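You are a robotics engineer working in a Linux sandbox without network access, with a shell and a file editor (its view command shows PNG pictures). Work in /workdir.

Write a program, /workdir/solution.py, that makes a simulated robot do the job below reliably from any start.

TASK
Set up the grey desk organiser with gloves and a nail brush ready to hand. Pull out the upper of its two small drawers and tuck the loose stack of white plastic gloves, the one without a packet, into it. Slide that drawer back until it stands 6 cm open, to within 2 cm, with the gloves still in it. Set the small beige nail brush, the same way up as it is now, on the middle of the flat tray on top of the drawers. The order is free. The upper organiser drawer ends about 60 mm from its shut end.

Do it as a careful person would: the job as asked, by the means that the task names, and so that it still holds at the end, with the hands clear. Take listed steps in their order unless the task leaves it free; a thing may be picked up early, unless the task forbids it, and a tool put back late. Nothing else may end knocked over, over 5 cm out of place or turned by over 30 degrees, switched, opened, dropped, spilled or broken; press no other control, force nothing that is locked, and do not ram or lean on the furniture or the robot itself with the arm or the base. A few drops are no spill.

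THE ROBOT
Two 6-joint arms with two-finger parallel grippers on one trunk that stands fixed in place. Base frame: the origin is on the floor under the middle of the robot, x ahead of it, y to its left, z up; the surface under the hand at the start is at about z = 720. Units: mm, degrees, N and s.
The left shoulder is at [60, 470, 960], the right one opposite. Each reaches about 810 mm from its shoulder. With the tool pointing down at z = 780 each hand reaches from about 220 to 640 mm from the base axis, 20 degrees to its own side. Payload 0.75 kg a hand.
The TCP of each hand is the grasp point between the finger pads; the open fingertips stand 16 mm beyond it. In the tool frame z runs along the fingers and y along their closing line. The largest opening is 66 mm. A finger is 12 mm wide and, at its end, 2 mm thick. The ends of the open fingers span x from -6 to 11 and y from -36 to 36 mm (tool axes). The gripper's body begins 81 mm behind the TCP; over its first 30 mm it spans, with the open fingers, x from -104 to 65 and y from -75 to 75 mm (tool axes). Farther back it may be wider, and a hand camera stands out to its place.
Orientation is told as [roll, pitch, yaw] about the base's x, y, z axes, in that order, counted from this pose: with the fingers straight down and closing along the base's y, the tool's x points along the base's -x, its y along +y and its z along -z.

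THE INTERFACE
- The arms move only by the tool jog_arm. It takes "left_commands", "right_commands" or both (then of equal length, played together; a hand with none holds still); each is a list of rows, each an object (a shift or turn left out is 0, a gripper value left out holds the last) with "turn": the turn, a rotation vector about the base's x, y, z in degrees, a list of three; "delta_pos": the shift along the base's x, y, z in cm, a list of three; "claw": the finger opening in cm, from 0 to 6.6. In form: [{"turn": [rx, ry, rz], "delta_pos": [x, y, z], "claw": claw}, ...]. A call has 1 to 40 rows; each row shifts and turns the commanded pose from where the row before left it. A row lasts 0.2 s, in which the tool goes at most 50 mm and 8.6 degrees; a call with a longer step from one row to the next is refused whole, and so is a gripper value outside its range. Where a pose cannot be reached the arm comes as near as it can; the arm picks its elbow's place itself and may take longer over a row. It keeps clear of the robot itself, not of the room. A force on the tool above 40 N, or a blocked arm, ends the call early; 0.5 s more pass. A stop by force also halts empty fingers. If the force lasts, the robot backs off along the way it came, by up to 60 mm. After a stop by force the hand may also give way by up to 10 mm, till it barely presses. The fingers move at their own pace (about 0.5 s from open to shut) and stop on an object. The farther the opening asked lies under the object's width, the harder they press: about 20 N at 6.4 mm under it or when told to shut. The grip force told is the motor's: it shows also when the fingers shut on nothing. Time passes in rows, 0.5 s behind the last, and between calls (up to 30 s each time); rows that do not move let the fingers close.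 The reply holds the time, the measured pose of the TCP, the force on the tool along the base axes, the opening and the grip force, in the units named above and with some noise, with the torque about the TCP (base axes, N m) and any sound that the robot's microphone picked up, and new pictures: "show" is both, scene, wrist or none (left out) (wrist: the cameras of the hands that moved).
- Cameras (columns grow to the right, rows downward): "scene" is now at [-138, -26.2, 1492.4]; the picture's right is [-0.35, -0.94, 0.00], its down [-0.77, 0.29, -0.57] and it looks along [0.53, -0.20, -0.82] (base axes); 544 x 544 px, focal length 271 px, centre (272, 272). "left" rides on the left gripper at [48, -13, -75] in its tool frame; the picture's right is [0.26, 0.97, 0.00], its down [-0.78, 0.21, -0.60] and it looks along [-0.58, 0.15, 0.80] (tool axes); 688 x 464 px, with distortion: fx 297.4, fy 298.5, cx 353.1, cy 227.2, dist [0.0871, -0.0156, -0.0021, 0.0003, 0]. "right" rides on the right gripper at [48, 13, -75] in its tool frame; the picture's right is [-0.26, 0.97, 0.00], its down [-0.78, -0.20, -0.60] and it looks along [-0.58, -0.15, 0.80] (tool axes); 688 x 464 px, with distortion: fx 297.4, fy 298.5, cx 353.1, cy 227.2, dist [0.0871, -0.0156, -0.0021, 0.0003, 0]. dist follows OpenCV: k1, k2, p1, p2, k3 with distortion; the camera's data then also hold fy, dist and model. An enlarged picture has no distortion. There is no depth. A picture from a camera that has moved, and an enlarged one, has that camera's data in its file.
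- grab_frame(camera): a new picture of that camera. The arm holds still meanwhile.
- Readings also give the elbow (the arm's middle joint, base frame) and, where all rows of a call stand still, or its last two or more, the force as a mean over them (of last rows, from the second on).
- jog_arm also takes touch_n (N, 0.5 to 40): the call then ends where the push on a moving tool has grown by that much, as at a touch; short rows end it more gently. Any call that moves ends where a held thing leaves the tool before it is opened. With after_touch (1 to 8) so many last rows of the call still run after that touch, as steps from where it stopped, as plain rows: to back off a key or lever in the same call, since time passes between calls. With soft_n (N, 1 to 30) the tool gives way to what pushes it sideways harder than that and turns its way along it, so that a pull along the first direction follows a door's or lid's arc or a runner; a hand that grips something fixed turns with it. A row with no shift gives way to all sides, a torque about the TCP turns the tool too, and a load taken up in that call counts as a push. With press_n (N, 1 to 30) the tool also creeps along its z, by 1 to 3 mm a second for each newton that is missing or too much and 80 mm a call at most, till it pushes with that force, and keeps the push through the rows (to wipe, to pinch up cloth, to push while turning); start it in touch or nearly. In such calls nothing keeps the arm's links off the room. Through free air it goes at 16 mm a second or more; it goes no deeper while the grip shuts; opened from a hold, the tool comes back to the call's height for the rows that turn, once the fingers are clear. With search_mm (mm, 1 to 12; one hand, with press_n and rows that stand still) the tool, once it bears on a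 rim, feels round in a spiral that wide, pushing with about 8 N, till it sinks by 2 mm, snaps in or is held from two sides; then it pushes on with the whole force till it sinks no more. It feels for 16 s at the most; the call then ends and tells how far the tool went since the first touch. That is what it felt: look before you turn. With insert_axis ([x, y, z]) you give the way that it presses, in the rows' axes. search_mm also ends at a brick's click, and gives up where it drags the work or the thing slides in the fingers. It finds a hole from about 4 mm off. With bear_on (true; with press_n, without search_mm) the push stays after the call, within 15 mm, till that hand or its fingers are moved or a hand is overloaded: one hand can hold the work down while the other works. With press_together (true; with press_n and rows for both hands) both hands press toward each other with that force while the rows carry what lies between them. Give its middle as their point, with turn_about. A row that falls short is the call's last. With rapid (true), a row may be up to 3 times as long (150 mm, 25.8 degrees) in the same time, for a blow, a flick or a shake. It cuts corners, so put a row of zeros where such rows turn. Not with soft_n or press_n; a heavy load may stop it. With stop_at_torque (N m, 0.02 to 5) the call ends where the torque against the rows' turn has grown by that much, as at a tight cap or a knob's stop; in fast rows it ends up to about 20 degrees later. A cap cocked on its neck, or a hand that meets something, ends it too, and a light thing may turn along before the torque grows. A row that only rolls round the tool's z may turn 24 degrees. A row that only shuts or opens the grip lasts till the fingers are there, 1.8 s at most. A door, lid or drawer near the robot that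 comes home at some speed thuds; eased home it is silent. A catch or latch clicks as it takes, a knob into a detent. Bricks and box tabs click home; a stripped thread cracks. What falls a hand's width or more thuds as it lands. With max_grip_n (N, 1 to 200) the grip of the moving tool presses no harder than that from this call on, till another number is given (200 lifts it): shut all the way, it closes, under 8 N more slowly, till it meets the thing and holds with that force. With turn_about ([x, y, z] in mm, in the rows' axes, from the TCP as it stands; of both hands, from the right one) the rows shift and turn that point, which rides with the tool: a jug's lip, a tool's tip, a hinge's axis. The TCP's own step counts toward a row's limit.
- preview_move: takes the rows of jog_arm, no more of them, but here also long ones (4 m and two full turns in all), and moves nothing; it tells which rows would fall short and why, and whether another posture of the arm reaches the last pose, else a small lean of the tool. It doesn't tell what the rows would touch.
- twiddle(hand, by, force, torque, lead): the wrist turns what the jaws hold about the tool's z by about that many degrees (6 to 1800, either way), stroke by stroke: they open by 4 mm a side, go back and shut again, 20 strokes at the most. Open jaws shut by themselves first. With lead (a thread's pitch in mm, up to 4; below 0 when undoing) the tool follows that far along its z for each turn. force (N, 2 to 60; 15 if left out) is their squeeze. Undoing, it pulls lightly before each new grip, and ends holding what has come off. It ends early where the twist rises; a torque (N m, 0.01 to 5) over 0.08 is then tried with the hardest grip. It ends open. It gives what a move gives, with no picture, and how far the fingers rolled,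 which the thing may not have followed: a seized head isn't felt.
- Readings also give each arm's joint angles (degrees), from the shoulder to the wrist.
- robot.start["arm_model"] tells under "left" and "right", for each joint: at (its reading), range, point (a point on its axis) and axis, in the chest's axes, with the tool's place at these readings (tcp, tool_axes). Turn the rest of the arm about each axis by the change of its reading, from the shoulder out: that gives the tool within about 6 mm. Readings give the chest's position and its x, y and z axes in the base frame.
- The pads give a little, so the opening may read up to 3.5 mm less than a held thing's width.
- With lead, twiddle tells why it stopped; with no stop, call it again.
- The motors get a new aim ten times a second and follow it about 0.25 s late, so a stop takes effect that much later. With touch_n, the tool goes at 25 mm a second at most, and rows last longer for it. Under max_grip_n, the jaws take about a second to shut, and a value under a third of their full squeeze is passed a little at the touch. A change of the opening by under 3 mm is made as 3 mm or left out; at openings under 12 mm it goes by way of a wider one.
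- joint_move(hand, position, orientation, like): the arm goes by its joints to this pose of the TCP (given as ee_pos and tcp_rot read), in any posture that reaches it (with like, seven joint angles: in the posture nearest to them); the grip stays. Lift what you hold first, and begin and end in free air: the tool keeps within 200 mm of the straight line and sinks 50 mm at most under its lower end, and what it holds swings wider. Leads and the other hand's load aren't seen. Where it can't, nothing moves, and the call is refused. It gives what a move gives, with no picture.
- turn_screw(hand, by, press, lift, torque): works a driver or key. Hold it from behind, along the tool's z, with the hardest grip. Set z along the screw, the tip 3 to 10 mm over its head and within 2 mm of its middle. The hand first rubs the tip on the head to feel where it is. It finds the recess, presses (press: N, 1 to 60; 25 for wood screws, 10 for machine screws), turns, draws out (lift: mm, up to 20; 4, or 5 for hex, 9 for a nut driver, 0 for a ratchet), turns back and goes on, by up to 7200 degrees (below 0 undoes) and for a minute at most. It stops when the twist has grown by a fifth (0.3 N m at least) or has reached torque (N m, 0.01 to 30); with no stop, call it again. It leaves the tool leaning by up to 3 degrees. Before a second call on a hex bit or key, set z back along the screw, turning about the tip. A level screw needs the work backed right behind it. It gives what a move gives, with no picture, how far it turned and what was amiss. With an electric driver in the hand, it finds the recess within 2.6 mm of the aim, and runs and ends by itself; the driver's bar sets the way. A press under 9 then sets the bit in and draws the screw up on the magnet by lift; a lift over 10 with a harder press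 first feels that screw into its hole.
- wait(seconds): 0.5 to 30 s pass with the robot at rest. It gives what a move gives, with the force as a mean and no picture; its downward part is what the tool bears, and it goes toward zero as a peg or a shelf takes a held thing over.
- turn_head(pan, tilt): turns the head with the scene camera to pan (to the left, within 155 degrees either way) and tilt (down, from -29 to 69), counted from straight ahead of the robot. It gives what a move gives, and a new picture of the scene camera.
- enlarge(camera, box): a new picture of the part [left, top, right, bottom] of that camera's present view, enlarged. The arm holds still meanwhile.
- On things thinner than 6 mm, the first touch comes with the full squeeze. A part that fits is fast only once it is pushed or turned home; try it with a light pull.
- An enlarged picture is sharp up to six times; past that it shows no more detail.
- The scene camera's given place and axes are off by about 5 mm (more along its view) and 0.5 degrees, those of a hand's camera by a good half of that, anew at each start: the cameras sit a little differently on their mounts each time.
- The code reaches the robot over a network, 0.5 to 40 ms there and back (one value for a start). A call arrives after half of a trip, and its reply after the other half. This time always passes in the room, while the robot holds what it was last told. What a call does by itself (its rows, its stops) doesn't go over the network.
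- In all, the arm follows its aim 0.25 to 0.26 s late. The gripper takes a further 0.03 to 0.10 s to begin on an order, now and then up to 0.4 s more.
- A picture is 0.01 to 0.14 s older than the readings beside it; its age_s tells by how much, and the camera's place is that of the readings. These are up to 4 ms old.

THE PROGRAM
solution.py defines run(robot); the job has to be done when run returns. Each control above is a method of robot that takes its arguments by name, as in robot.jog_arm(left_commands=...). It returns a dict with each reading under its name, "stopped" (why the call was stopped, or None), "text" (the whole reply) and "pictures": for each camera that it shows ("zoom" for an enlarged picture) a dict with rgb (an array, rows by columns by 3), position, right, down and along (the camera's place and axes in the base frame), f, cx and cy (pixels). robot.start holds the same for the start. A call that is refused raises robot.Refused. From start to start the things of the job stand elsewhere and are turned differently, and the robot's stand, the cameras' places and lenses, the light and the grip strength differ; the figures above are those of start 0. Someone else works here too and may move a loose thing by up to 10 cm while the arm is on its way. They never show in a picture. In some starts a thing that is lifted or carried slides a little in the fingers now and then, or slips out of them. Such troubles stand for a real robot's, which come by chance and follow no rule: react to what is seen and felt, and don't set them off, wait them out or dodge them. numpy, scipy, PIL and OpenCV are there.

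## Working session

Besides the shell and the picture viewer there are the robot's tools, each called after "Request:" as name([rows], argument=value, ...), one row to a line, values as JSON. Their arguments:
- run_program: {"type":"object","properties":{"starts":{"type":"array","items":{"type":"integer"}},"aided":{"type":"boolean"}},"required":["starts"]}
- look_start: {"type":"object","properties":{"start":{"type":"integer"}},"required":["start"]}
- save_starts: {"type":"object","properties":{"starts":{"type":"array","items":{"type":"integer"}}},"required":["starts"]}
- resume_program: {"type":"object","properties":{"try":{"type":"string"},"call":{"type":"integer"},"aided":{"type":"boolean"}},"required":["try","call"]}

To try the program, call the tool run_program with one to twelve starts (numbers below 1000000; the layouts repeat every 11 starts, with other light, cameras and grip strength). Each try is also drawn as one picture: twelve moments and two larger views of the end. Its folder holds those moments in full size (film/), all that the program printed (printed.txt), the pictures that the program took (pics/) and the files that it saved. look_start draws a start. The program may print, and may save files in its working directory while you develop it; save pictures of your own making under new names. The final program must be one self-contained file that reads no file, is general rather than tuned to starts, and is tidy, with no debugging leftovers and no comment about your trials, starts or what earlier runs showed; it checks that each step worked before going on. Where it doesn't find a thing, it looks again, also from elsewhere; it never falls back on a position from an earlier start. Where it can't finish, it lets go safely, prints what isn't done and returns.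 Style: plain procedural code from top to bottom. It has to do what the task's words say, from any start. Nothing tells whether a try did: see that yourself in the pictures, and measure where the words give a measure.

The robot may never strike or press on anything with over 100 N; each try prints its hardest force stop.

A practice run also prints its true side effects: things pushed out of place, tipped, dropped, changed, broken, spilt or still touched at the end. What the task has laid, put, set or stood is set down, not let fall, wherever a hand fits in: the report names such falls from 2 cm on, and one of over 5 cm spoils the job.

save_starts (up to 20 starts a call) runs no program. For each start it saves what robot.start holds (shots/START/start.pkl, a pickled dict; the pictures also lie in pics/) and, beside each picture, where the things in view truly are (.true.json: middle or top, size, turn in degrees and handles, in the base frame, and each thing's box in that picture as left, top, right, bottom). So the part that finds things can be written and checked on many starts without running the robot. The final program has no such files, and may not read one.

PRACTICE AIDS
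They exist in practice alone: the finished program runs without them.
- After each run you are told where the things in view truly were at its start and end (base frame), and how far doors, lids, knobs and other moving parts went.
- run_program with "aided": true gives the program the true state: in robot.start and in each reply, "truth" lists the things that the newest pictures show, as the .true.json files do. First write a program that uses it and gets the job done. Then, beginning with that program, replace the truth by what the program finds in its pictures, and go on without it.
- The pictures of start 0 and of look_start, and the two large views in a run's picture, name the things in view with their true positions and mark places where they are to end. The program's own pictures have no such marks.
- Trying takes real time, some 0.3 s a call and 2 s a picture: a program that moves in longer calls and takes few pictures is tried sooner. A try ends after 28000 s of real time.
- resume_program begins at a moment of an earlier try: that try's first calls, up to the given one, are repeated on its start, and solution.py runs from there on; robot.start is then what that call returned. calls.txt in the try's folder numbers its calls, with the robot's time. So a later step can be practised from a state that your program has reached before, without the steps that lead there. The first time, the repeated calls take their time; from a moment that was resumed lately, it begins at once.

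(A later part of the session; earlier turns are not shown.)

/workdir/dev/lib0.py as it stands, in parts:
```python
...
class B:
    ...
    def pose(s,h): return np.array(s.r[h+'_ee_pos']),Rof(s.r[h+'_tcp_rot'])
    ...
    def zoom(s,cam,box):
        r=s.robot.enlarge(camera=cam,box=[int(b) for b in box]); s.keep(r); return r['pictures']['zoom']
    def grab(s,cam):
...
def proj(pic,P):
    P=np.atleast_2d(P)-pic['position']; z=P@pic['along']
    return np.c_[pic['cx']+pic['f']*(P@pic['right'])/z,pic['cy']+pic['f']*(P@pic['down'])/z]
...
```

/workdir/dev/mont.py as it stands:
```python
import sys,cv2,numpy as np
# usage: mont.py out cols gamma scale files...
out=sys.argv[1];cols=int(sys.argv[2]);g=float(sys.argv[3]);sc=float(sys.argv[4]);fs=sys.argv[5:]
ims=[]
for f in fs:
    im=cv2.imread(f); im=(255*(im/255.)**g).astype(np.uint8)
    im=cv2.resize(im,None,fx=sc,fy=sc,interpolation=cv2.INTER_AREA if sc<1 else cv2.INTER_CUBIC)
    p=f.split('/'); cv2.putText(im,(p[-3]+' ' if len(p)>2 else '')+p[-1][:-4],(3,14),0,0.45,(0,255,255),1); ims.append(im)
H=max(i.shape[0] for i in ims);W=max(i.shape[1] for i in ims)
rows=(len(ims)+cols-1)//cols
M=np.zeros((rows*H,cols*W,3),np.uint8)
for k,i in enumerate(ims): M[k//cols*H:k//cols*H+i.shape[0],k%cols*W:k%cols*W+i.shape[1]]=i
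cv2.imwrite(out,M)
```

```bash
cd /workdir; mkdir -p src; cat > src/a_arm.py <<'E'
import cv2
import numpy as np
from scipy.ndimage import map_coordinates
from scipy.optimize import least_squares
from scipy.spatial.transform import Rotation

HANDS = ("left", "right")
SIDE = {"left": -1, "right": 1}
SHOULDER = {"left": np.array([60., 470., 960.]), "right": np.array([60., -470., 960.])}
UPPER_ARM, FOREARM, WRIST_TO_TCP = np.array([60., 0., 300.]), 300., 199.7
TOOL_DOWN = np.diag([-1., 1., -1.])
WRIST_TO_TOOL = np.array([[0., 0., 1.], [0., 1., 0.], [-1., 0., 0.]])
FINGERTIP = np.array([4.6, 0., 14.])      # in the tool frame
OPEN = 66.
TABLE = 720.
UP = np.array([0., 0., 1.])

# A joint rests off its aim by its give under gravity, plus or minus its friction (degrees).
GIVE = np.array([0., -.2, -.12, -.57, -.28, 0.])
FRICTION = np.array([.15, .5, .38, .17, .24, .08])
LOAD_FRICTION = np.array([0., .095, 0., 0., 0., 0.])


# ---------------------------------------------------------------- geometry

def unit(v):
    return v / np.linalg.norm(v, axis=-1, keepdims=True)


def wrap(angle, period=360.):
    return (angle + period / 2) % period - period / 2


def rot_x(angle):
    c, s = np.cos(np.radians(angle)), np.sin(np.radians(angle))
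    return np.array([[1, 0, 0], [0, c, -s], [0, s, c]])


def rot_y(angle):
    c, s = np.cos(np.radians(angle)), np.sin(np.radians(angle))
    return np.array([[c, 0, s], [0, 1, 0], [-s, 0, c]])


def rot_z(angle):
    c, s = np.cos(np.radians(angle)), np.sin(np.radians(angle))
    return np.array([[c, -s, 0], [s, c, 0], [0, 0, 1]])


def from_vector(turn):
    return Rotation.from_rotvec(turn, degrees=True).as_matrix()


def to_vector(matrix):
    return Rotation.from_matrix(matrix).as_rotvec(degrees=True)


def bearing(v):
    return np.degrees(np.arctan2(v[1], v[0]))


def tool_axes(heading, lean, roll=0.):
    """Fingers pointing down, then swung up by lean toward heading, and rolled about themselves."""
    return rot_z(heading) @ rot_y(-lean) @ TOOL_DOWN @ rot_z(roll)


# ---------------------------------------------------------------- kinematics

def arm_links(hand, q):
    """Elbow, wrist, tool axes and joint axes at the joint angles q."""
    side = SIDE[hand]
    waist = rot_z(side * q[0])
    elbow = SHOULDER[hand] + waist @ rot_y(q[1]) @ UPPER_ARM
    fore = waist @ rot_y(q[1] + q[2] - 90)
    rolled = fore @ rot_x(side * q[3])
    R = rolled @ rot_y(q[4]) @ WRIST_TO_TOOL @ rot_z(side * q[5])
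    axes = np.array([side * UP, waist[:, 1], waist[:, 1], side * fore[:, 0], rolled[:, 1], side * R[:, 2]])
    return elbow, elbow + FOREARM * fore[:, 0], R, axes


def forward(hand, q):
    _, wrist, R, _ = arm_links(hand, q)
    return wrist + WRIST_TO_TCP * R[:, 2], R


def inverse(hand, p, R):
    """Both wrist postures that reach a pose; none where it is out of reach."""
    side = SIDE[hand]
    wrist = p - WRIST_TO_TCP * R[:, 2] - SHOULDER[hand]
    upper = np.linalg.norm(UPPER_ARM)
    c = (wrist @ wrist - upper ** 2 - FOREARM ** 2) / (2 * upper * FOREARM)
    if abs(c) >= 1:
        return []
    bend, crank = np.arccos(c), np.arctan2(UPPER_ARM[0], UPPER_ARM[2])
    lift = np.arctan2(np.hypot(*wrist[:2]), wrist[2]) - np.arctan2(FOREARM * np.sin(bend), upper + FOREARM * c)
    waist, shoulder, elbow = bearing(wrist), np.degrees(lift - crank), np.degrees(bend + crank)
    M = (rot_z(waist) @ rot_y(shoulder + elbow - 90)).T @ R
    postures = []
    for flip in (1, -1):
        pitch = flip * np.degrees(np.arccos(np.clip(M[0, 2], -1, 1)))
        roll = np.degrees(np.arctan2(flip * M[1, 2], -flip * M[2, 2]))
        spin = bearing(((rot_x(roll) @ rot_y(pitch) @ WRIST_TO_TOOL).T @ M)[:, 0])
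        postures.append(np.array([side * waist, shoulder, elbow, side * roll, pitch, side * spin]))
    return postures


def nearest_posture(hand, p, R, near):
    postures = [near + wrap(q - near) for q in inverse(hand, p, R)]
    return min(postures, key=lambda q: np.abs(q - near).sum()) if postures else None


def gravity_torques(hand, q):
    elbow, wrist, R, axes = arm_links(hand, q)
    shoulder = SHOULDER[hand]
    pivots = np.array([shoulder, shoulder, elbow, wrist, wrist, wrist])
    torques = np.zeros(6)
    for centre, mass, joints in (((shoulder + elbow) / 2, .8, 2), ((elbow + wrist) / 2, .7, 3), (wrist + 100 * R[:, 2], .8, 6)):
        torques[:joints] += mass * (np.cross(centre - pivots, -UP) * axes).sum(1)[:joints] / 100
    return torques


def sag_and_friction(arm, q):
    torques = gravity_torques(arm["hand"], q)
    return GIVE * torques + arm["trim"], FRICTION + LOAD_FRICTION * np.abs(torques)


# ---------------------------------------------------------------- moving the arms

def read_pose(reply, hand):
    R = Rotation.from_euler("xyz", reply[hand + "_tcp_rot"], degrees=True).as_matrix() @ TOOL_DOWN
    return np.array(reply[hand + "_ee_pos"], float), R


def take_readings(arm, reply):
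    hand = arm["hand"]
    rough = np.delete(np.array(reply[hand + "_joint angles"], float), 2)
    exact = nearest_posture(hand, *read_pose(reply, hand), rough)
    arm["q"] = exact if exact is not None and np.abs(exact - rough).max() < 1 else rough
    arm["width"] = reply[hand + "_gripper_width"]
    arm["force"] = np.array(reply[hand + "_wrist_force"], float)


def new_arm(robot, hand):
    arm = dict(robot=robot, hand=hand, aim=read_pose(robot.start, hand), trim=np.zeros(6),
               offsets=np.zeros(6), shift=np.zeros(3), sightings=[], lens_places=[])
    take_readings(arm, robot.start)
    return arm


def true_pose(arm, q=None):
    """Where the tool really is at the read joint angles, by the calibration."""
    p, R = forward(arm["hand"], (arm["q"] if q is None else q) + arm["offsets"])
    return p + arm["shift"], R


def joints_for(arm, p, R, near):
    """The joint readings at which the tool really is at this pose."""
    q = nearest_posture(arm["hand"], p - arm["shift"], R, near + arm["offsets"])
    return None if q is None else q - arm["offsets"]


def straight_way(arm, start, p, R, step, turn_step=6.):
    """Joint angles along the straight line from the joint angles start to a pose; None where it leaves the reach."""
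    p0, R0 = true_pose(arm, start)
    turn = to_vector(R @ R0.T)
    count = int(max(1, np.ceil(np.linalg.norm(p - p0) / step), np.ceil(np.linalg.norm(turn) / turn_step)))
    way = [start]
    for t in np.arange(1, count + 1) / count:
        way.append(joints_for(arm, p0 + t * (p - p0), from_vector(t * turn) @ R0, way[-1]))
        if way[-1] is None:
            return None
    return way[1:]


def send(arm, rows, **options):
    reply = arm["robot"].jog_arm(**{arm["hand"] + "_commands": rows}, **options)
    take_readings(arm, reply)
    if reply["stopped"]:
        arm["aim"] = read_pose(reply, arm["hand"])
    return reply


def rows_to(arm, q):
    """Rows that take the commanded pose to the joint angles q."""
    p, R = forward(arm["hand"], q)
    shift, turn = p - arm["aim"][0], to_vector(R @ arm["aim"][1].T)
    count = int(max(1, np.ceil(np.linalg.norm(shift) / 48), np.ceil(np.linalg.norm(turn) / 8.4)))
    arm["aim"] = (p, R)
    return [{"delta_pos": (shift / count / 10).tolist(), "turn": (turn / count).tolist()} for _ in range(count)]


def follow(arm, way, **options):
    """Lead the joints along a way, aiming ahead of each by its sag and friction."""
    q = arm["q"]
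    sag, friction = sag_and_friction(arm, q)
    aim = nearest_posture(arm["hand"], *arm["aim"], q)
    lead = np.zeros(6) if aim is None else np.clip((aim - q - sag) / friction, -2.5, 2.5)
    moving = np.abs(way[-1] - q) > 1.5
    if moving.any():
        lead = np.where(moving, np.clip(lead, -1, 1), lead)
    rows = []
    for goal in way:
        pull = np.clip((goal - q) / .08, -2, 2)
        lead = np.where(pull > 0, np.maximum(lead, np.minimum(lead + pull, 1)), np.minimum(lead, np.maximum(lead + pull, -1)))
        sag, friction = sag_and_friction(arm, goal)
        rows += rows_to(arm, goal + sag + lead * friction)
        q = goal
    for first in range(0, len(rows), 40):
        reply = send(arm, rows[first:first + 40], **options)
        if reply["stopped"]:
            break
    return reply


def glide(arm, p, R=None, step=25., **options):
    """Move the tool in a straight line, step mm a row."""
    R = true_pose(arm)[1] if R is None else R
    way = straight_way(arm, arm["q"], np.asarray(p, float), R, step)
    if way is None:
        raise GiveUp("a pose is out of the %s arm's reach" % arm["hand"])
    return follow(arm, way, **options)


def reach(arm, p, R, step=25., within=1.5, tries=4):
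    """Glide through free air and correct until the fingertips are there. Returns how far off they are."""
    for _ in range(tries):
        glide(arm, p, R, step)
        now, axes = true_pose(arm)
        miss = np.linalg.norm(now + axes @ FINGERTIP - p - R @ FINGERTIP)
        if miss < within:
            break
    return miss


def swing(arm, q):
    """Go by the joints, through free air, to the joint angles q."""
    sag, friction = sag_and_friction(dict(arm, trim=np.zeros(6)), q)
    aim = q + sag + friction * np.clip(q - arm["q"], -1, 1)
    p, R = forward(arm["hand"], aim)
    angles = Rotation.from_matrix(R @ TOOL_DOWN).as_euler("xyz", degrees=True)
    reply = arm["robot"].joint_move(hand=arm["hand"], position=p.tolist(), orientation=angles.tolist(), like=np.insert(aim, 2, 0).tolist())
    take_readings(arm, reply)
    arm["aim"] = read_pose(reply, arm["hand"]) if reply["stopped"] else (p, R)
    arm["trim"] = np.zeros(6)


def grip(arm, opening, **options):
    return send(arm, [{"claw": opening / 10}, {}], **options)


class GiveUp(Exception):
    """The job cannot go on."""
E
cat > src/b_see.py <<'E'


# ---------------------------------------------------------------- pictures

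def make_view(picture):
    """A picture without distortion, with its camera matrix K, axes R and place C."""
    K = np.array([[picture["f"], 0, picture["cx"]], [0, picture.get("fy", picture["f"]), picture["cy"]], [0, 0, 1.]])
    rgb = picture["rgb"]
    if np.any(picture.get("dist", 0)):
        rgb = cv2.undistort(rgb, K, np.array(picture["dist"], float))
    U, _, V = np.linalg.svd(np.column_stack([picture["right"], picture["down"], picture["along"]]))
    grey = rgb.astype(np.float32).mean(2)
    return dict(rgb=rgb, grey=grey, K=K, R=U @ V, C=np.array(picture["position"], float), hidden=np.zeros(grey.shape, bool))


def project(K, R, C, points):
    X = (points - C) @ R
    return X[..., :2] / np.maximum(X[..., 2:], 1e-3) * [K[0, 0], K[1, 1]] + K[:2, 2]


def rays(K, R, pixels):
    pixels = np.asarray(pixels, float)
    return np.concatenate([(pixels - K[:2, 2]) / [K[0, 0], K[1, 1]], np.ones(pixels.shape[:-1] + (1,))], -1) @ R.T


def pixels_of(view, points):
    return project(view["K"], view["R"], view["C"], np.asarray(points, float))


def on_level(view, pixels, z):
    """Where the pixels' rays meet the level z."""
    D = rays(view["K"], view["R"], pixels)
    return view["C"] + D * (z - view["C"][2]) / np.minimum(D[..., 2:], -1e-3)


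def look_up(image, pixels):
    return map_coordinates(image, [pixels[..., 1].ravel(), pixels[..., 0].ravel()], order=1, cval=0).reshape(pixels.shape[:-1])


def edge_strength(view, sigma, pixels, normals, contrast):
    """How well the picture shows an edge with this normal; contrast tells the brighter side, if not 0."""
    if ("slope", sigma) not in view:
        smooth = cv2.GaussianBlur(np.sqrt(view["grey"] + 4), (0, 0), sigma)
        view["slope", sigma] = [cv2.Sobel(smooth, cv2.CV_32F, dx, 1 - dx) * sigma / 8 for dx in (1, 0)]
    gx, gy = (look_up(slope, pixels) for slope in view["slope", sigma])
    along = gx * normals[..., 0] + gy * normals[..., 1]
    across = np.abs(gy * normals[..., 0] - gx * normals[..., 1])
    return np.where(contrast == 0, np.abs(along), along * np.sign(contrast)) - 1.5 * across


def nearest_edges(view, sigma, pixels, normals, contrast, span):
    """For each pixel, how far along its normal the best edge lies, and that edge's weight."""
    s = np.arange(-span, span + .01, .5)
    S = edge_strength(view, sigma, pixels[:, None] + s[None, :, None] * normals[:, None], normals[:, None], contrast[:, None])
    peak = np.zeros_like(S, bool)
    peak[:, 1:-1] = (S[:, 1:-1] >= S[:, :-2]) & (S[:, 1:-1] > S[:, 2:]) & (S[:, 1:-1] > .06)
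    value = np.where(peak, S * np.exp(-.5 * (s / (.6 * span)) ** 2), 0)
    i, k = np.arange(len(pixels)), np.clip(value.argmax(1), 1, len(s) - 2)
    before, at, after = S[i, k - 1], S[i, k], S[i, k + 1]
    offset = s[k] + .5 * np.clip(.5 * (before - after) / np.minimum(before - 2 * at + after, -1e-6), -1, 1)
    return offset, np.where(value.max(1) > 0, np.clip(at / .6, 0, 1), 0)


def edge_normals(K, R, C, points, directions):
    d = project(K, R, C, points + directions) - project(K, R, C, points)
    return unit(np.c_[-d[:, 1], d[:, 0]])


def jacobian(residual, x):
    r = residual(x)
    return r, np.stack([(residual(x + 1e-3 * e) - r) / 1e-3 for e in np.eye(len(x))], 1)


def fill_hull(mask, pixels):
    cv2.fillConvexPoly(mask, cv2.convexHull(np.clip(pixels, -4000, 4000).astype(np.int32)), 1)


# ---------------------------------------------------------------- the hand cameras

def lens_axes(hand):
    along = unit(np.array([-.5765, -SIDE[hand] * .1527, .8027]))
    right = np.array([-SIDE[hand] * .256, .9667, 0])
    right = unit(right - along * (right @ along))
    return np.column_stack([right, np.cross(along, right), along])


def nominal_lens_place(hand):
    return np.array([48., SIDE[hand] * 12.6, -74.8])


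def lens_place(arm):
    return np.median(arm["lens_places"], 0) if arm["lens_places"] else nominal_lens_place(arm["hand"])


def lens_place_by_fingers(view, hand, width):
    """The camera's place in the tool frame, from the outline of the dark fingers."""
    points, directions, inside = [], [], []
    for s in (1, -1):
        y = width / 2
        outline = (((9.5, y, 14), (-.2, y, 14.1), 8, .2, .8), ((-.2, y, 14.1), (-9.4, y, -30), 20, .05, .95),
                   ((9.5, y + 1, 14), (15.7, y + 12.7, -15), 16, .05, .8))
        for a, b, count, first, last in outline:
            a, b = np.multiply(a, [1, s, 1]), np.multiply(b, [1, s, 1])
            points += list(a + np.linspace(first, last, count)[:, None] * (b - a))
            directions += [unit(b - a)] * count
            inside += [(2, s * (y + 3), -5)] * count
    points, directions, inside = np.array(points), np.array(directions), np.array(inside)
    K, R, nominal = view["K"], lens_axes(hand), nominal_lens_place(hand)
    C = nominal
    for sigma, span in ((2., 16), (2., 10), (2., 6), (1.3, 4), (1.3, 3)):
        pixels, normals = project(K, R, C, points), edge_normals(K, R, C, points, directions)
        contrast = -np.sign(((project(K, R, C, inside) - pixels) * normals).sum(1))
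        offset, weight = nearest_edges(view, sigma, pixels, normals, contrast, span)
        target = (pixels * normals).sum(1) + offset
        for _ in range(4):
            r, J = jacobian(lambda c: (project(K, R, c, points) * normals).sum(1) - target, C)
            w = weight / (1 + (4 * r / span) ** 2)
            C = C - np.linalg.solve(J.T @ (J * w[:, None]) + np.eye(3) / 9, J.T @ (w * r) + (C - nominal) / 9)
    return C, np.mean((weight > .3) & (np.abs(r) < 1.))


def finger_mask(view, arm):
    mask = np.zeros(view["grey"].shape, np.uint8)
    blade = [(9.5, 0, 14), (9.5, 1.5, 14), (-.2, 0, 14), (-.2, 1.5, 14), (-16, 0, -60), (-16, 32, -60), (25, 32, -60), (25, 0, -60)]
    root = [(22, 0, -22), (22, 32, -22), (36, 0, -45), (36, 32, -45), (10, 0, -70), (10, 32, -70)]
    for s in (1, -1):
        for part in (blade, root):
            points = (np.array(part, float) + [0, arm["width"] / 2, 0]) * [1, s, 1]
            fill_hull(mask, project(view["K"], lens_axes(arm["hand"]), lens_place(arm), points))
    mask[[0, -1]] = mask[:, [0, -1]] = 1
    mask[view["grey"] == 0] = 1
    return cv2.dilate(mask, np.ones((9, 9), np.uint8)) > 0


def place_camera(view, arm):
    p, R = true_pose(arm, view["q"])
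    view.update(R=R @ lens_axes(arm["hand"]), C=p + R @ lens_place(arm))


def hand_view(arm):
    """A new picture from a hand, with the camera where the calibration puts it."""
    take_readings(arm, arm["robot"].wait(seconds=.5))
    view = make_view(arm["robot"].grab_frame(camera=arm["hand"])["pictures"][arm["hand"]])
    view.update(q=arm["q"], hidden=finger_mask(view, arm))
    place_camera(view, arm)
    return view


# ---------------------------------------------------------------- the organiser
# Its frame: origin on the table under the middle of the drawer fronts; u inward, v to the left, w up.

LIP_DEPTH, LIP_HEIGHT = 5.8, 100.3
DRAWER_FLOOR, DRAWER_RIM, DRAWER_HALF = 58., 100.8, 46.5
TRAY_MIDDLE = np.array([92., 0., 106.])


def organiser_model(opening):
    """The organiser as convex blocks: their face normals, face offsets and edges."""
    f = -opening
    boxes = [(0, 184, -55, -52, 0, 113), (0, 184, 52, 55, 0, 113), (181, 184, -231, 55, 0, 113), (0, 184, -231, 55, 0, 3),
             (0, 184, -53, 53, 104, 106), (0, 3, -53, 53, 105, 113), (1, 184, -53, 53, 53.5, 56.2), (1, 184, -53, 53, 2, 5.2),
             (0, 3, -230, -54, 0, 43.5), (51, 54, -229, -54, 0, 54.5), (107.3, 110.3, -229, -54, 0, 83.3),
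             (1, 51, -115.3, -112.3, 0, 41), (1, 51, -173.9, -170.9, 0, 41),
             (0, 176, -48.5, 48.5, 5, 49.8), (-LIP_DEPTH, 1, -48.5, 48.5, 48, 50.6),
             (f, f + 2, -48.5, 48.5, 56, DRAWER_RIM), (f, f + 176, -48.5, 48.5, 56, DRAWER_FLOOR),
             (f, f + 176, -48.5, -DRAWER_HALF, 56, DRAWER_RIM), (f, f + 176, DRAWER_HALF, 48.5, 56, DRAWER_RIM),
             (f - LIP_DEPTH, f + 1, -48.5, 48.5, 99, 101.6)]
    sloped = [(0, 17, -231, -228, 0, 45, 54.5), (17, 184, -231, -228, 0, 54.5, 113)]
    u0, u1, v0, v1, w0, front_top, back_top = np.array([b + b[-1:] for b in boxes] + sloped, float).T
    slope = (back_top - front_top) / (u1 - u0)
    normals = np.tile(np.array([(-1, 0, 0), (1, 0, 0), (0, -1, 0), (0, 1, 0), (0, 0, -1), (0, 0, 1.)]), (len(u0), 1, 1))
    normals[:, 5, 0] = -slope
    corners = np.stack([np.c_[u, v, w] for u, top in ((u0, front_top), (u1, back_top)) for v in (v0, v1) for w in (w0, top)], 1)
    pairs = [(i, i | bit) for i in range(8) for bit in (1, 2, 4) if not i & bit]
    return normals, np.c_[-u0, u1, -v0, v1, -w0, front_top - slope * u0], corners[:, pairs].reshape(-1, 2, 3)


def cast(model, C, D):
    """How far each ray goes till it meets the model, and the face that it meets."""
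    normals, offsets, _ = model
    slant = (D @ normals.reshape(-1, 3).T).reshape(len(D), -1, 6)
    slant = np.where(np.abs(slant) < 1e-9, 1e-9, slant)
    t = (offsets - normals @ C) / slant
    entries = np.where(slant < 0, t, -np.inf)
    near, far = entries.max(2), np.where(slant > 0, t, np.inf).min(2)
    near = np.where((near < far) & (near > 0), near, np.inf)
    i, k = np.arange(len(D)), near.argmin(1)
    return near[i, k], entries[i, k].argmax(1)


def shade(model, C, D):
    """The brightness to expect along each ray: 0 for the table, NaN for what lies beyond it."""
    t, face = cast(model, C, D)
    free, top = np.isinf(t), face == 5
    u, v, w = (C + D * np.where(free, -C[2] / np.minimum(D[:, 2], -1e-3), t)[:, None]).T
    light = np.where(top, 1., .72)
    light[(v < -54.9) & (v > -230) & (u > 1) & (u < 183) & ~top] = .6
    light[(v < -54.9) & (w < 4) & top] = .35
    light[(np.abs(v) < 46.1) & (u < 1) & (np.abs(w - DRAWER_FLOOR) < 1) & top] = .7
    light[(np.abs(v) < 52.5) & (u > 2.2) & (w < 104.1)] = .25
    return np.where(free, np.where((u < 205) & (np.abs(v) < 700), 0., np.nan), light)


def visible_edges(view, R, C, model, spacing=7):
    """Points on the model's edges that should show from the camera R, C: their place, image normal and contrast."""
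    K, edges = view["K"], model[2]
    spans, middles = edges[:, 1] - edges[:, 0], edges.mean(1) - C
    seen_length = np.linalg.norm(np.cross(spans, unit(middles)), axis=1) * K[0, 0] / np.linalg.norm(middles, axis=1)
    counts = np.where(np.linalg.norm(spans, axis=1) > 8, np.ceil(seen_length / spacing), 0).astype(int)
    edge = np.repeat(np.arange(len(edges)), counts)
    points = edges[edge, 0] + np.concatenate([(np.arange(n) + .5) / max(n, 1) for n in counts])[:, None] * spans[edge]
    pixels = project(K, R, C, points)
    keep = ((points - C) @ R[:, 2] > 20) & (pixels > 6).all(1) & (pixels < np.array(view["grey"].shape[::-1]) - 7).all(1)
    keep[keep] = ~view["hidden"][pixels[keep, 1].astype(int), pixels[keep, 0].astype(int)]
    if keep.any():
        keep[keep] = cast(model, C, unit(points[keep] - C))[0] > np.linalg.norm(points[keep] - C, axis=1) - .3
    if not keep.any():
        return np.zeros((0, 3)), np.zeros((0, 2)), np.zeros(0)
    points, pixels = points[keep], pixels[keep]
    normals = edge_normals(K, R, C, points, unit(spans[edge[keep]]))
    aside = np.maximum(.6 * K[0, 0] / np.linalg.norm(points - C, axis=1), .8)[:, None] * normals
    ahead, behind = (shade(model, C, unit(rays(K, R, pixels + s * aside))) for s in (1, -1))
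    contrast = np.nan_to_num(ahead - behind)
    shown = np.flatnonzero((np.abs(contrast) > .2) | (np.isnan(ahead) != np.isnan(behind)))
    key = np.c_[np.round(pixels / 3), np.round(np.abs(normals[:, 0]) * 4), np.sign(contrast * normals.sum(1))]
    shown = shown[np.unique(key[shown], axis=0, return_index=True)[1]]
    return points[shown], normals[shown], contrast[shown]


def edge_score(view, sigma, pixels, normals, contrast):
    """The share, 0 to 1, of the expected edges that the picture shows."""
    full = .12 + 1.2 * contrast ** 2
    size = np.array(view["grey"].shape[::-1])
    inside = np.clip(pixels, 0, size - 1).astype(int)
    unseen = (pixels < 0).any(-1) | (pixels >= size).any(-1) | view["hidden"][inside[..., 1], inside[..., 0]]
    strength = np.clip(edge_strength(view, sigma, pixels, normals, contrast), 0, full)
    return np.where(unseen, .25 * full, strength).sum(-1) / full.sum(-1)


def camera_candidates(view, R, C, model, degrees, mm):
    """A few camera poses, within degrees and mm of R, C, from which the model matches the picture well."""
    points, normals, contrast = visible_edges(view, R, C, model, 12)
    if len(points) < 10:
        return [(R, C)]
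    K, middle, random = view["K"], points.mean(0), np.random.default_rng(0)
    distance = np.linalg.norm(C - middle)

    def poses(G):      # columns: a turn of the camera (3), an orbit round the model (2), a step back (1)
        orbit = from_vector(G[:, 3:4] * R[:, 0] + G[:, 4:5] * R[:, 1])
        return orbit @ R @ from_vector(G[:, :3]), middle + (orbit @ (C - middle)) * (1 + G[:, 5:] / distance)

    def scores(G, sigma):
        axes, places = poses(G)
        return edge_score(view, sigma, project(K, axes, places[:, None], points), normals[None], contrast[None])

    swing_angle = np.degrees(mm / distance)
    steps = np.arange(-degrees - swing_angle, degrees + swing_angle + .01, .9)
    turns = np.stack(np.meshgrid(steps, steps, [-degrees / 2, 0, degrees / 2]), -1).reshape(-1, 3)
    G = np.c_[turns, np.zeros_like(turns)]
    score = scores(G, 3.5)
    spread = np.array([.6, .6, degrees / 3, swing_angle / 2, swing_angle / 2, mm / 2])
    for sigma, scale in ((3.5, 1), (3.5, .7), (2., .5), (2., .35), (2., .2)):
        best = G[np.argsort(-score)[:25]]
        G = np.vstack([best, np.repeat(best, 20, 0) + random.normal(size=(20 * len(best), 6)) * spread * scale])
        score = scores(G, sigma)
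    chosen = []
    for i in np.argsort(-score)[:120]:
        if len(chosen) < 4 and all(np.abs((G[i] - G[j]) / spread).max() > .7 for j in chosen):
            chosen.append(i)
    return list(zip(*poses(G[chosen])))


def refine_camera(view, R, C, model, prior=(15., 6.)):
    """Pull the camera pose till the model's edges lie on the picture's."""
    K, R0, C0, stiffness = view["K"], R, C, 1 / np.repeat(prior, 3) ** 2
    for k, (sigma, span) in enumerate(((2., 7), (2., 5), (1.3, 4), (1.3, 3), (1.3, 2))):
        if k % 2 == 0:
            points, normals, contrast = visible_edges(view, R, C, model)
        if len(points) < 30:
            return dict(score=0.)
        pixels = project(K, R, C, points)
        offset, weight = nearest_edges(view, sigma, pixels, normals, contrast, span)
        target = (pixels * normals).sum(1) + offset
        for _ in range(3):
            r, J = jacobian(lambda x: (project(K, from_vector(x[3:]) @ R, C + x[:3], points) * normals).sum(1) - target, np.zeros(6))
            w = weight * (.3 + np.abs(contrast)) / (1 + (3 * r / span) ** 2) / (span / 2) ** 2
            information = J.T @ (J * w[:, None]) + np.diag(stiffness)
            x = -np.linalg.solve(information, J.T @ (w * r) + stiffness * np.r_[C - C0, to_vector(R @ R0.T)])
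            R, C = from_vector(x[3:]) @ R, C + x[:3]
    return dict(R=R, C=C, cov=np.linalg.inv(information), score=edge_score(view, 1.3, project(K, R, C, points), normals, contrast))


def fit_organiser(view, box, opening, degrees, mm):
    """The camera's pose in the organiser's frame, searched round where the organiser box is thought to be."""
    model = organiser_model(opening)
    candidates = camera_candidates(view, box["axes"].T @ view["R"], box["axes"].T @ (view["C"] - box["origin"]), model, degrees, mm)
    return max((refine_camera(view, R, C, model) for R, C in candidates), key=lambda fit: fit["score"])


def at(box, u, v, w):
    return box["origin"] + box["axes"] @ np.array([u, v, w], float)


def calibrate(arm):
    """Fit the arm's joint offsets and base shift to its sightings of the organiser."""
    hand, lens = arm["hand"], lens_place(arm)

    def residual(x):
        errors = [x / [.4, .5, .4, 2., 2., 3.5, 12., 12., 6.]]
        for q, fit, box in arm["sightings"]:
            p, R = forward(hand, q + x[:6])
            R, C = box["axes"].T @ R @ lens_axes(hand), box["axes"].T @ (p + x[6:] + R @ lens - box["origin"])
            root = np.linalg.cholesky(np.linalg.inv(4 * fit["cov"] + np.diag([1., 1., 1., .04, .04, .04])))
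            errors.append(root.T @ np.r_[fit["C"] - C, to_vector(fit["R"] @ R.T)])
        return np.concatenate(errors)

    x = least_squares(residual, np.r_[arm["offsets"], arm["shift"]], loss="soft_l1", f_scale=1.5).x
    arm["offsets"], arm["shift"] = x[:6], x[6:]
E
cat > dev/core.py <<'E'
import glob
for _f in sorted(glob.glob('/workdir/src/[a-y]_*.py')): exec(compile(open(_f).read(),_f,'exec'))
import pickle,contextlib,time
np.set_printoptions(suppress=True,linewidth=200,precision=1)
def truth(r): return {t['name']:t for t in r['truth']}
def box_truth(r):
    T=truth(r); u=T['upper organiser drawer']; A=rot_z(bearing(-np.array(u['axis'])))
    return dict(origin=np.r_[(np.array(T['top tray of the organiser']['top'])-A@[92,0,0])[:2],720.],axes=A)
def draw_fit(view,fit,opening,name,g=.6):
    im=(255*(view['rgb'][...,::-1]/255.)**g).astype(np.uint8).copy(); im[view['hidden'],0]=110
    if 'R' in fit:
        P,N,c=visible_edges(view,fit['R'],fit['C'],organiser_model(opening),4)
        for p,k in zip(project(view['K'],fit['R'],fit['C'],P),c): cv2.circle(im,tuple(int(v) for v in np.round(p*8)),5,(0,255,0) if k else (255,128,0),-1,cv2.LINE_AA,3)
    cv2.imwrite(name,im)
def st(arm,tag='',r=None):
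    p,R=true_pose(arm); print(tag,arm['hand'][0],'tip',p+R@FINGERTIP,'z',np.round(R[:,2]*100),'q',arm['q'].round(0),'F',arm['force'],'w',arm['width'],(r['stopped'] or '',r.get('sound',''),r['time']) if r else '')
def save_state(arms,box,name): pickle.dump(({h:{k:v for k,v in a.items() if k!='robot'} for h,a in arms.items()},box),open(name,'wb'))
def load_state(robot,name):
    arms,box=pickle.load(open(name,'rb'))
    for a in arms.values(): a['robot']=robot
    return arms,box
def zoom_at(robot,cam,P,half,name=None):
    px=pixels_of(cam,P); b=[int(px[0]-half),int(px[1]-half),int(px[0]+half),int(px[1]+half)]
    r=robot.enlarge(camera='scene',box=b)
    if name: cv2.imwrite(name,r['pictures']['zoom']['rgb'][...,::-1])
    return r
E
cat > solution.py <<'E'
import sys; sys.path.insert(0,'/workdir/dev')
from core import *
def post(arm,p,R,sign=1):
    return [q for q in inverse(arm['hand'],np.array(p,float)-arm['shift'],R) if q[4]*sign>0][0]-arm['offsets']
def sight(arm,box,op,deg,mm,name):
    v=hand_view(arm)
    if arm['width']>60:
        C,ql=lens_place_by_fingers(v,arm['hand'],arm['width']); print('lens',C-nominal_lens_place(arm['hand']),round(ql,2))
        if ql>.5: arm['lens_places'].append(C)
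    place_camera(v,arm); fit=fit_organiser(v,box,op,deg,mm); draw_fit(v,fit,op,name)
    print('fit',round(fit['score'],2),box['axes']@fit['C']+box['origin']-v['C'],to_vector(box['axes']@fit['R']@v['R'].T))
    return v,fit
def run(robot):
  with open('out.txt','w') as f, contextlib.redirect_stdout(f):
    arms={h:new_arm(robot,h) for h in HANDS}; box=box_truth(robot.start); cam=make_view(robot.start['pictures']['scene'])
    for h,a in arms.items(): swing(a,post(a,[190,-SIDE[h]*490,1080],tool_axes(0,0))); st(a,'park')
    robot.grab_frame(camera='scene')
    a=arms['right']
    for k,(u,v,w,head,lean,roll) in enumerate([(-90,-70,230,0,0,0),(-60,-170,230,50,15,0),(-90,30,220,30,30,70)]):
        p=at(box,u,v,w); R=tool_axes(head,lean,roll)
        if k==0: swing(a,post(a,p,R))
        else: print(reach(a,p,R))
        st(a,'view'); v,fit=sight(a,box,0,7,20,f'v{k}.png')
        if fit['score']>.6: a['sightings'].append((v['q'],fit,box)); calibrate(a); print(a['offsets'],a['shift'])
    R=tool_axes(25,80,90); tip=at(box,0,0,LIP_HEIGHT)
    p=tip-R@FINGERTIP-box['axes'][:,0]*70
    swing(a,post(a,p+[0,0,170],R,-1)); st(a,'above')
    print(reach(a,p,R)); st(a,'front')
    v,fit=sight(a,box,0,3,10,'v3.png')
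    if fit['score']>.6: a['sightings'].append((v['q'],fit,box)); calibrate(a); print(a['offsets'],a['shift'])
    grip(a,18); p=p+box['axes'][:,0]*50
    print(reach(a,p,R,within=1)); st(a,'near')
    v,fit=sight(a,box,0,2,6,'v4.png')
    zoom_at(robot,cam,tip,40)
    save_state(arms,box,'/workdir/dev/s1.pkl')
E
```

```text
(no output)
```

Request:
run_program(starts=[0], aided=true)

```text
start 0: the program ran to its end; ended at 31 s after 25 calls; force stops 0; side effects: none; picture: runs/012_start0/film.png
truly, at the start (base frame, mm): upper organiser drawer middle [545.0, -163.0, 789.0], slid to 0.0 (shut 0.0, open 145.0); loose stack of plastic gloves middle [279.0, -293.0, 723.0], its own corners [[222.0, -226.0, 722.0], [219.0, -359.0, 723.0], [359.0, -349.0, 723.0], [339.0, -218.0, 722.0]], 100% lying open; upper drawer top [546.0, -163.0, 778.0], turned -90.0 degrees; nail brush middle [415.0, 83.0, 737.0], turned 172.0 degrees; top tray of the organiser top [550.0, -163.0, 826.0], turned -90.0 degrees; desk organiser middle [550.0, -251.0, 776.0], turned -90.0 degrees; lower organiser drawer middle [545.0, -163.0, 739.0], slid to 0.0 (shut 0.0, open 145.0); glue stick middle [650.0, -572.0, 768.0], turned -70.0 degrees; pen middle [538.0, -615.0, 725.0], turned -84.0 degrees
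truly, at the end (base frame, mm): upper organiser drawer middle [545.0, -163.0, 789.0], slid to 0.0 (shut 0.0, open 145.0); loose stack of plastic gloves middle [279.0, -293.0, 723.0], its own corners [[222.0, -226.0, 722.0], [219.0, -359.0, 723.0], [359.0, -349.0, 723.0], [339.0, -218.0, 722.0]], 100% lying open; nail brush middle [415.0, 83.0, 737.0], turned 172.0 degrees; top tray of the organiser top [550.0, -163.0, 826.0], turned -90.0 degrees; lower organiser drawer middle [545.0, -163.0, 739.0], slid to 0.0 (shut 0.0, open 145.0); desk organiser middle [550.0, -251.0, 776.0], turned -90.0 degrees
truly, parts that move: upper organiser drawer slides from 0 (shut) to 145 (open) mm: 0 at the start, 0 to 0 on the way, 0 at the end; lower organiser drawer slides from 0 (shut) to 145 (open) mm: 0 at the start, 0 to 0 on the way, 0 at the end
```

```bash
cd /workdir/runs/012_start0; cat out.txt; cat calls.txt | cut -c1-150; ls pics | grep png; python ../../dev/mont.py /tmp/m.png 3 1 0.7 v0.png v1.png v2.png v3.png v4.png pics/*zoom.png
```

```text
park l tip [ 186.6  489.6 1066.2] z [   0.   -0. -100.] q [ -9. -43. 122.   0. 102.  -9.] F [ 8.7 -1.2  7.6] w 66.0 
park r tip [ 187.  -489.9 1066.5] z [   0.    0. -100.] q [ -9. -43. 121.   0. 102.  -9.] F [9.3 0.8 6.9] w 66.0 
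view r tip [ 363.1 -234.5  936. ] z [  -0.   -1. -100.] q [ 38.   9. 100.  -0.  71.  38.] F [-11.1  -9.   -1.1] w 66.0 
lens [3.9 0.4 0.4] 0.7
fit 0.74 [ 7.5 -3.5  2.3] [-3.1  1.6  1.5]
[-0.   0.1  0.  -1.5  2.8 -1.1] [10.2  3.5  1.8]
1.3657174903258253
view r tip [ 398.4 -332.8  935.8] z [ 17.  20. -96.] q [ 18.  -5. 119.  12.  50. -36.] F [13.6  6.3 -1.8] w 66.0 
lens [3.8 0.4 0.6] 0.8
fit 0.76 [  7.6 -16.7  -6.3] [3.4 1.2 1.4]
[ 0.1  0.1 -0.  -1.1  3.  -1.3] [11.5  0.1  2.6]
1.4480661773431296
view r tip [ 371.3 -126.4  925.8] z [ 43.  25. -87.] q [ 54.   6. 112. -19.  33. 108.] F [ -7.  -12.4  -2. ] w 66.0 
lens [3.7 0.3 0.7] 0.66
fit 0.75 [-0.5  3.1  1.5] [0.6 0.3 0.2]
[ 0.2  0.4  0.1 -1.2  2.4 -0.9] [10.2  0.1  4.2]
above r tip [ 387.8 -162.7  989.5] z [ 89.  42. -18.] q [ 59.   0. 141.  47. -52.  64.] F [ 8.1 11.5 -6.7] w 66.0 
1.3873990833785923
front r tip [ 387.1 -162.1  819.8] z [ 89.  42. -17.] q [ 59.  40. 138.  35. -81.  90.] F [-6.6 -6.5  8.8] w 66.0 
lens [3.8 0.5 0.4] 0.62
fit 0.78 [-3.7  6.2 -1.2] [1.2 0.5 1.1]
[ 0.8  0.1 -0.2 -1.9  2.9  0. ] [10.4 -0.1  0.5]
0.9442943796865031
near r tip [ 438.7 -162.6  819.9] z [ 89.  42. -17.] q [ 49.  39. 133.  28. -75.  87.] F [ 4.7  3.4 -3. ] w 18.2 
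fit 0.8 [-0.5  0.8  0.1] [ 0.  -0.1  0.2]
1 2.4 s joint_move
2 4.0 s joint_move
3 4.0 s grab_frame
4 5.8 s joint_move
5 6.8 s wait
6 6.8 s grab_frame
7 10.0 s jog_arm
8 10.7 s jog_arm
9 11.7 s wait
10 11.8 s grab_frame
11 16.2 s jog_arm
12 17.3 s wait
13 17.3 s grab_frame
14 20.7 s joint_move
15 22.7 s jog_arm
16 23.4 s jog_arm
17 24.4 s wait
18 24.4 s grab_frame
19 26.6 s jog_arm
20 27.7 s jog_arm
21 28.5 s jog_arm
22 29.2 s jog_arm
23 30.2 s wait
24 30.3 s grab_frame
25 30.8 s enlarge
000_left.png
000_right.png
000_scene.png
003_scene.png
006_right.png
011_right.png
015_right.png
021_right.png
028_right.png
029_zoom.png
```

View /tmp/m.png

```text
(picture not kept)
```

```bash
cd /workdir; ls dev/s1.pkl; cat >> dev/core.py <<'E'
def post(arm,p,R,sign=1):
    return [q for q in inverse(arm['hand'],np.array(p,float)-arm['shift'],R) if q[4]*sign>0][0]-arm['offsets']
def sight(arm,box,op,deg,mm,name):
    v=hand_view(arm)
    if arm['width']>60:
        C,ql=lens_place_by_fingers(v,arm['hand'],arm['width']); print('lens',C-nominal_lens_place(arm['hand']),round(ql,2))
        if ql>.5: arm['lens_places'].append(C)
    place_camera(v,arm); fit=fit_organiser(v,box,op,deg,mm); draw_fit(v,fit,op,name)
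    print('fit',round(fit['score'],2),box['axes']@fit['C']+box['origin']-v['C'],to_vector(box['axes']@fit['R']@v['R'].T))
    return v,fit
def tr(r):
    T=truth(r); print('   truth',{k[:14]:(t.get('centre'),t.get('now',t.get('yaw'))) for k,t in T.items() if k in('upper organiser drawer','desk organiser','nail brush','loose stack of plastic gloves')})
def shot(robot,cam,P,half,name):
    r=zoom_at(robot,cam,P,half,name)
    if 'truth' in r: tr(r)
def wshot(arm,name):
    r=arm['robot'].grab_frame(camera=arm['hand']); cv2.imwrite(name,r['pictures'][arm['hand']]['rgb'][...,::-1])
    if 'truth' in r: tr(r)
E
cat > solution.py <<'E'
import sys; sys.path.insert(0,'/workdir/dev')
from core import *
def run(robot):
  with open('out.txt','w') as f, contextlib.redirect_stdout(f):
    arms,box=load_state(robot,'/workdir/dev/s1.pkl'); a=arms['right']; U=box['axes'][:,0]
    cam=make_view(robot.grab_frame(camera='scene')['pictures']['scene'])
    R=tool_axes(25,80,90); tip=at(box,0,0,LIP_HEIGHT)
    p=tip-R@FINGERTIP-U*3.0
    print(reach(a,p,R,step=5,within=.8)); st(a,'at lip'); wshot(a,'a0.png')
    r=grip(a,0); st(a,'shut',r); wshot(a,'a1.png'); shot(robot,cam,tip,40,'a2.png')
    for k,d in enumerate((10,25,50,80,100)):
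        r=glide(a,p-U*d,R,step=5); st(a,f'pull {d}',r); print(r['right_gripper_force'],r['right_torque']); wshot(a,f'b{k}.png')
        if k==2: print(r['text'])
    shot(robot,cam,tip,60,'c.png')
    save_state(arms,box,'/workdir/dev/s2.pkl')
E
```

```text
dev/s1.pkl
```

Request:
resume_program(try="012_start0", call=25, aided=true)

```text
start 0: the program ran to its end; ended at 43 s after 19 calls; force stops 0; side effects: upper drawer is still touched; picture: runs/013_start0/film.png
truly, at the start (base frame, mm): upper organiser drawer middle [545.0, -163.0, 789.0], slid to 0.0 (shut 0.0, open 145.0); loose stack of plastic gloves middle [279.0, -293.0, 723.0], its own corners [[222.0, -226.0, 722.0], [219.0, -359.0, 723.0], [359.0, -349.0, 723.0], [339.0, -218.0, 722.0]], 100% lying open; upper drawer top [546.0, -163.0, 778.0], turned -90.0 degrees; nail brush middle [415.0, 83.0, 737.0], turned 172.0 degrees; top tray of the organiser top [550.0, -163.0, 826.0], turned -90.0 degrees; desk organiser middle [550.0, -251.0, 776.0], turned -90.0 degrees; lower organiser drawer middle [545.0, -163.0, 739.0], slid to 0.0 (shut 0.0, open 145.0); glue stick middle [650.0, -572.0, 768.0], turned -70.0 degrees; pen middle [538.0, -615.0, 725.0], turned -84.0 degrees
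truly, at the end (base frame, mm): upper organiser drawer middle [448.0, -162.0, 789.0], slid to 99.5 (shut 0.0, open 145.0); loose stack of plastic gloves middle [279.0, -293.0, 723.0], its own corners [[222.0, -226.0, 722.0], [219.0, -359.0, 723.0], [359.0, -349.0, 723.0], [339.0, -218.0, 722.0]], 100% lying open; upper drawer top [449.0, -162.0, 778.0], turned -91.0 degrees; nail brush middle [415.0, 83.0, 737.0], turned 172.0 degrees; top tray of the organiser top [552.0, -163.0, 826.0], turned -91.0 degrees; lower organiser drawer middle [547.0, -163.0, 739.0], slid to 0.0 (shut 0.0, open 145.0); desk organiser middle [551.0, -251.0, 776.0], turned -91.0 degrees
truly, parts that move: upper organiser drawer slides from 0 (shut) to 145 (open) mm: 0 at the start, 0 to 99.5 on the way, 99.5 at the end; lower organiser drawer slides from 0 (shut) to 145 (open) mm: 0 at the start, 0 to 0 on the way, 0 at the end
```

```bash
cd /workdir/runs/013_start0; cat out.txt; python ../../dev/mont.py /tmp/m.png 4 0.7 0.6 a0.png a1.png a2.png b0.png b1.png b3.png b4.png c.png
```

```text
0.5959012014237169
at lip r tip [ 455.4 -163.   820.8] z [ 89.  42. -17.] q [ 47.  40. 130.  25. -74.  86.] F [ -1.3   0.4 -13.6] w 18.2 
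   truth {'upper organise': ([548.0, -163.0, 789.0], 0.0), 'loose stack of': ([279.0, -293.0, 723.0], None), 'nail brush': ([415.0, 83.0, 737.0], 172.0), 'desk organiser': ([552.0, -251.0, 776.0], -91.0)}
shut r tip [ 455.9 -163.8  820.9] z [ 90.  41. -17.] q [ 47.  40. 130.  26. -74.  86.] F [ 0.9  0.7 -6.3] w 2.5 ('', '', 34.9)
   truth {'upper organise': ([548.0, -163.0, 790.0], 0.0), 'loose stack of': ([279.0, -293.0, 723.0], None), 'nail brush': ([415.0, 83.0, 737.0], 172.0), 'desk organiser': ([552.0, -251.0, 776.0], -91.0)}
   truth {'upper organise': ([548.0, -163.0, 790.0], 0.0), 'loose stack of': ([279.0, -293.0, 723.0], None), 'nail brush': ([415.0, 83.0, 737.0], 172.0), 'desk organiser': ([552.0, -251.0, 776.0], -91.0)}
pull 10 r tip [ 446.1 -163.9  820.7] z [ 89.  41. -17.] q [ 48.  39. 132.  27. -75.  86.] F [ 7.1  5.8 -7.7] w 2.5 ('', '', 36.2)
20.0 [-0.14, 0.44, 0.08]
   truth {'upper organise': ([538.0, -163.0, 789.0], 9.6), 'loose stack of': ([279.0, -293.0, 723.0], None), 'nail brush': ([415.0, 83.0, 737.0], 172.0), 'desk organiser': ([552.0, -251.0, 776.0], -90.0)}
pull 25 r tip [ 430.7 -163.7  820.6] z [ 89.  41. -17.] q [ 51.  39. 134.  29. -77.  87.] F [ 7.1  5.5 -8.7] w 2.5 ('', '', 37.6)
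19.8 [-0.14, 0.4, 0.2]
   truth {'upper organise': ([523.0, -163.0, 789.0], 25.0), 'loose stack of': ([279.0, -293.0, 723.0], None), 'nail brush': ([415.0, 83.0, 737.0], 172.0), 'desk organiser': ([552.0, -251.0, 776.0], -91.0)}
pull 50 r tip [ 405.8 -163.5  820.5] z [ 89.  41. -17.] q [ 55.  39. 137.  33. -79.  88.] F [ 6.7  5.4 -9.6] w 2.5 ('', '', 39.4)
20.4 [-0.1, 0.44, 0.12]
   truth {'upper organise': ([498.0, -163.0, 789.0], 49.8), 'loose stack of': ([279.0, -293.0, 723.0], None), 'nail brush': ([415.0, 83.0, 737.0], 172.0), 'desk organiser': ([552.0, -251.0, 776.0], -91.0)}
time: 39.4
left_ee_pos: [188.1, 489.7, 1079.0]
left_tcp_rot: [0.0, 0.2, 0.3]
left_wrist_force: [2.7, 0.1, 1.2]
left_torque: [0.03, -0.06, 0.02]
left_gripper_width: 66.0
left_gripper_force: 0.0
left_joint angles: [-8.8, -43.6, 0.0, 122.0, 0.0, 101.8, -8.5]
left_elbow: [-101.9, 445.0, 1218.0]
right_ee_pos: [392.2, -184.6, 831.9]
right_tcp_rot: [82.7, 0.1, -68.1]
right_wrist_force: [6.7, 5.4, -9.6]
right_torque: [-0.1, 0.44, 0.12]
right_gripper_width: 2.5
right_gripper_force: 20.4
right_joint angles: [55.0, 38.9, 0.0, 136.6, 33.4, -79.0, 87.5]
right_elbow: [195.1, -278.0, 1156.2]
right joints allow a turn about the tool's z of: [80.0, -260.0]
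chest position: [-0.0, 0.0, 960.0]
chest axes: [[1.0, 0.0, 0.0], [0.0, 1.0, 0.0], [0.0, 0.0, 1.0]]
head pan, tilt: [-20.8, 55.3]
pull 80 r tip [ 376.1 -163.3  820.5] z [ 89.  41. -18.] q [ 61.  38. 140.  39. -81.  89.] F [  4.8   6.7 -10.7] w 2.5 ('', '', 41.4)
20.0 [-0.09, 0.43, 0.16]
   truth {'upper organise': ([468.0, -162.0, 789.0], 79.2), 'loose stack of': ([279.0, -293.0, 723.0], None), 'nail brush': ([415.0, 83.0, 737.0], 172.0), 'desk organiser': ([552.0, -251.0, 776.0], -91.0)}
pull 100 r tip [ 355.9 -163.2  819.9] z [ 89.  41. -17.] q [ 65.  39. 141.  43. -83.  91.] F [4.9 6.5 5.4] w 2.3 ('', '', 43.0)
20.4 [-0.13, 0.4, 0.08]
   truth {'upper organise': ([448.0, -162.0, 789.0], 99.4), 'loose stack of': ([279.0, -293.0, 723.0], None), 'nail brush': ([415.0, 83.0, 737.0], 172.0), 'desk organiser': ([551.0, -251.0, 776.0], -91.0)}
   truth {'upper organise': ([448.0, -162.0, 789.0], 99.5), 'loose stack of': ([279.0, -293.0, 723.0], None), 'nail brush': ([415.0, 83.0, 737.0], 172.0), 'desk organiser': ([551.0, -251.0, 776.0], -91.0)}
```

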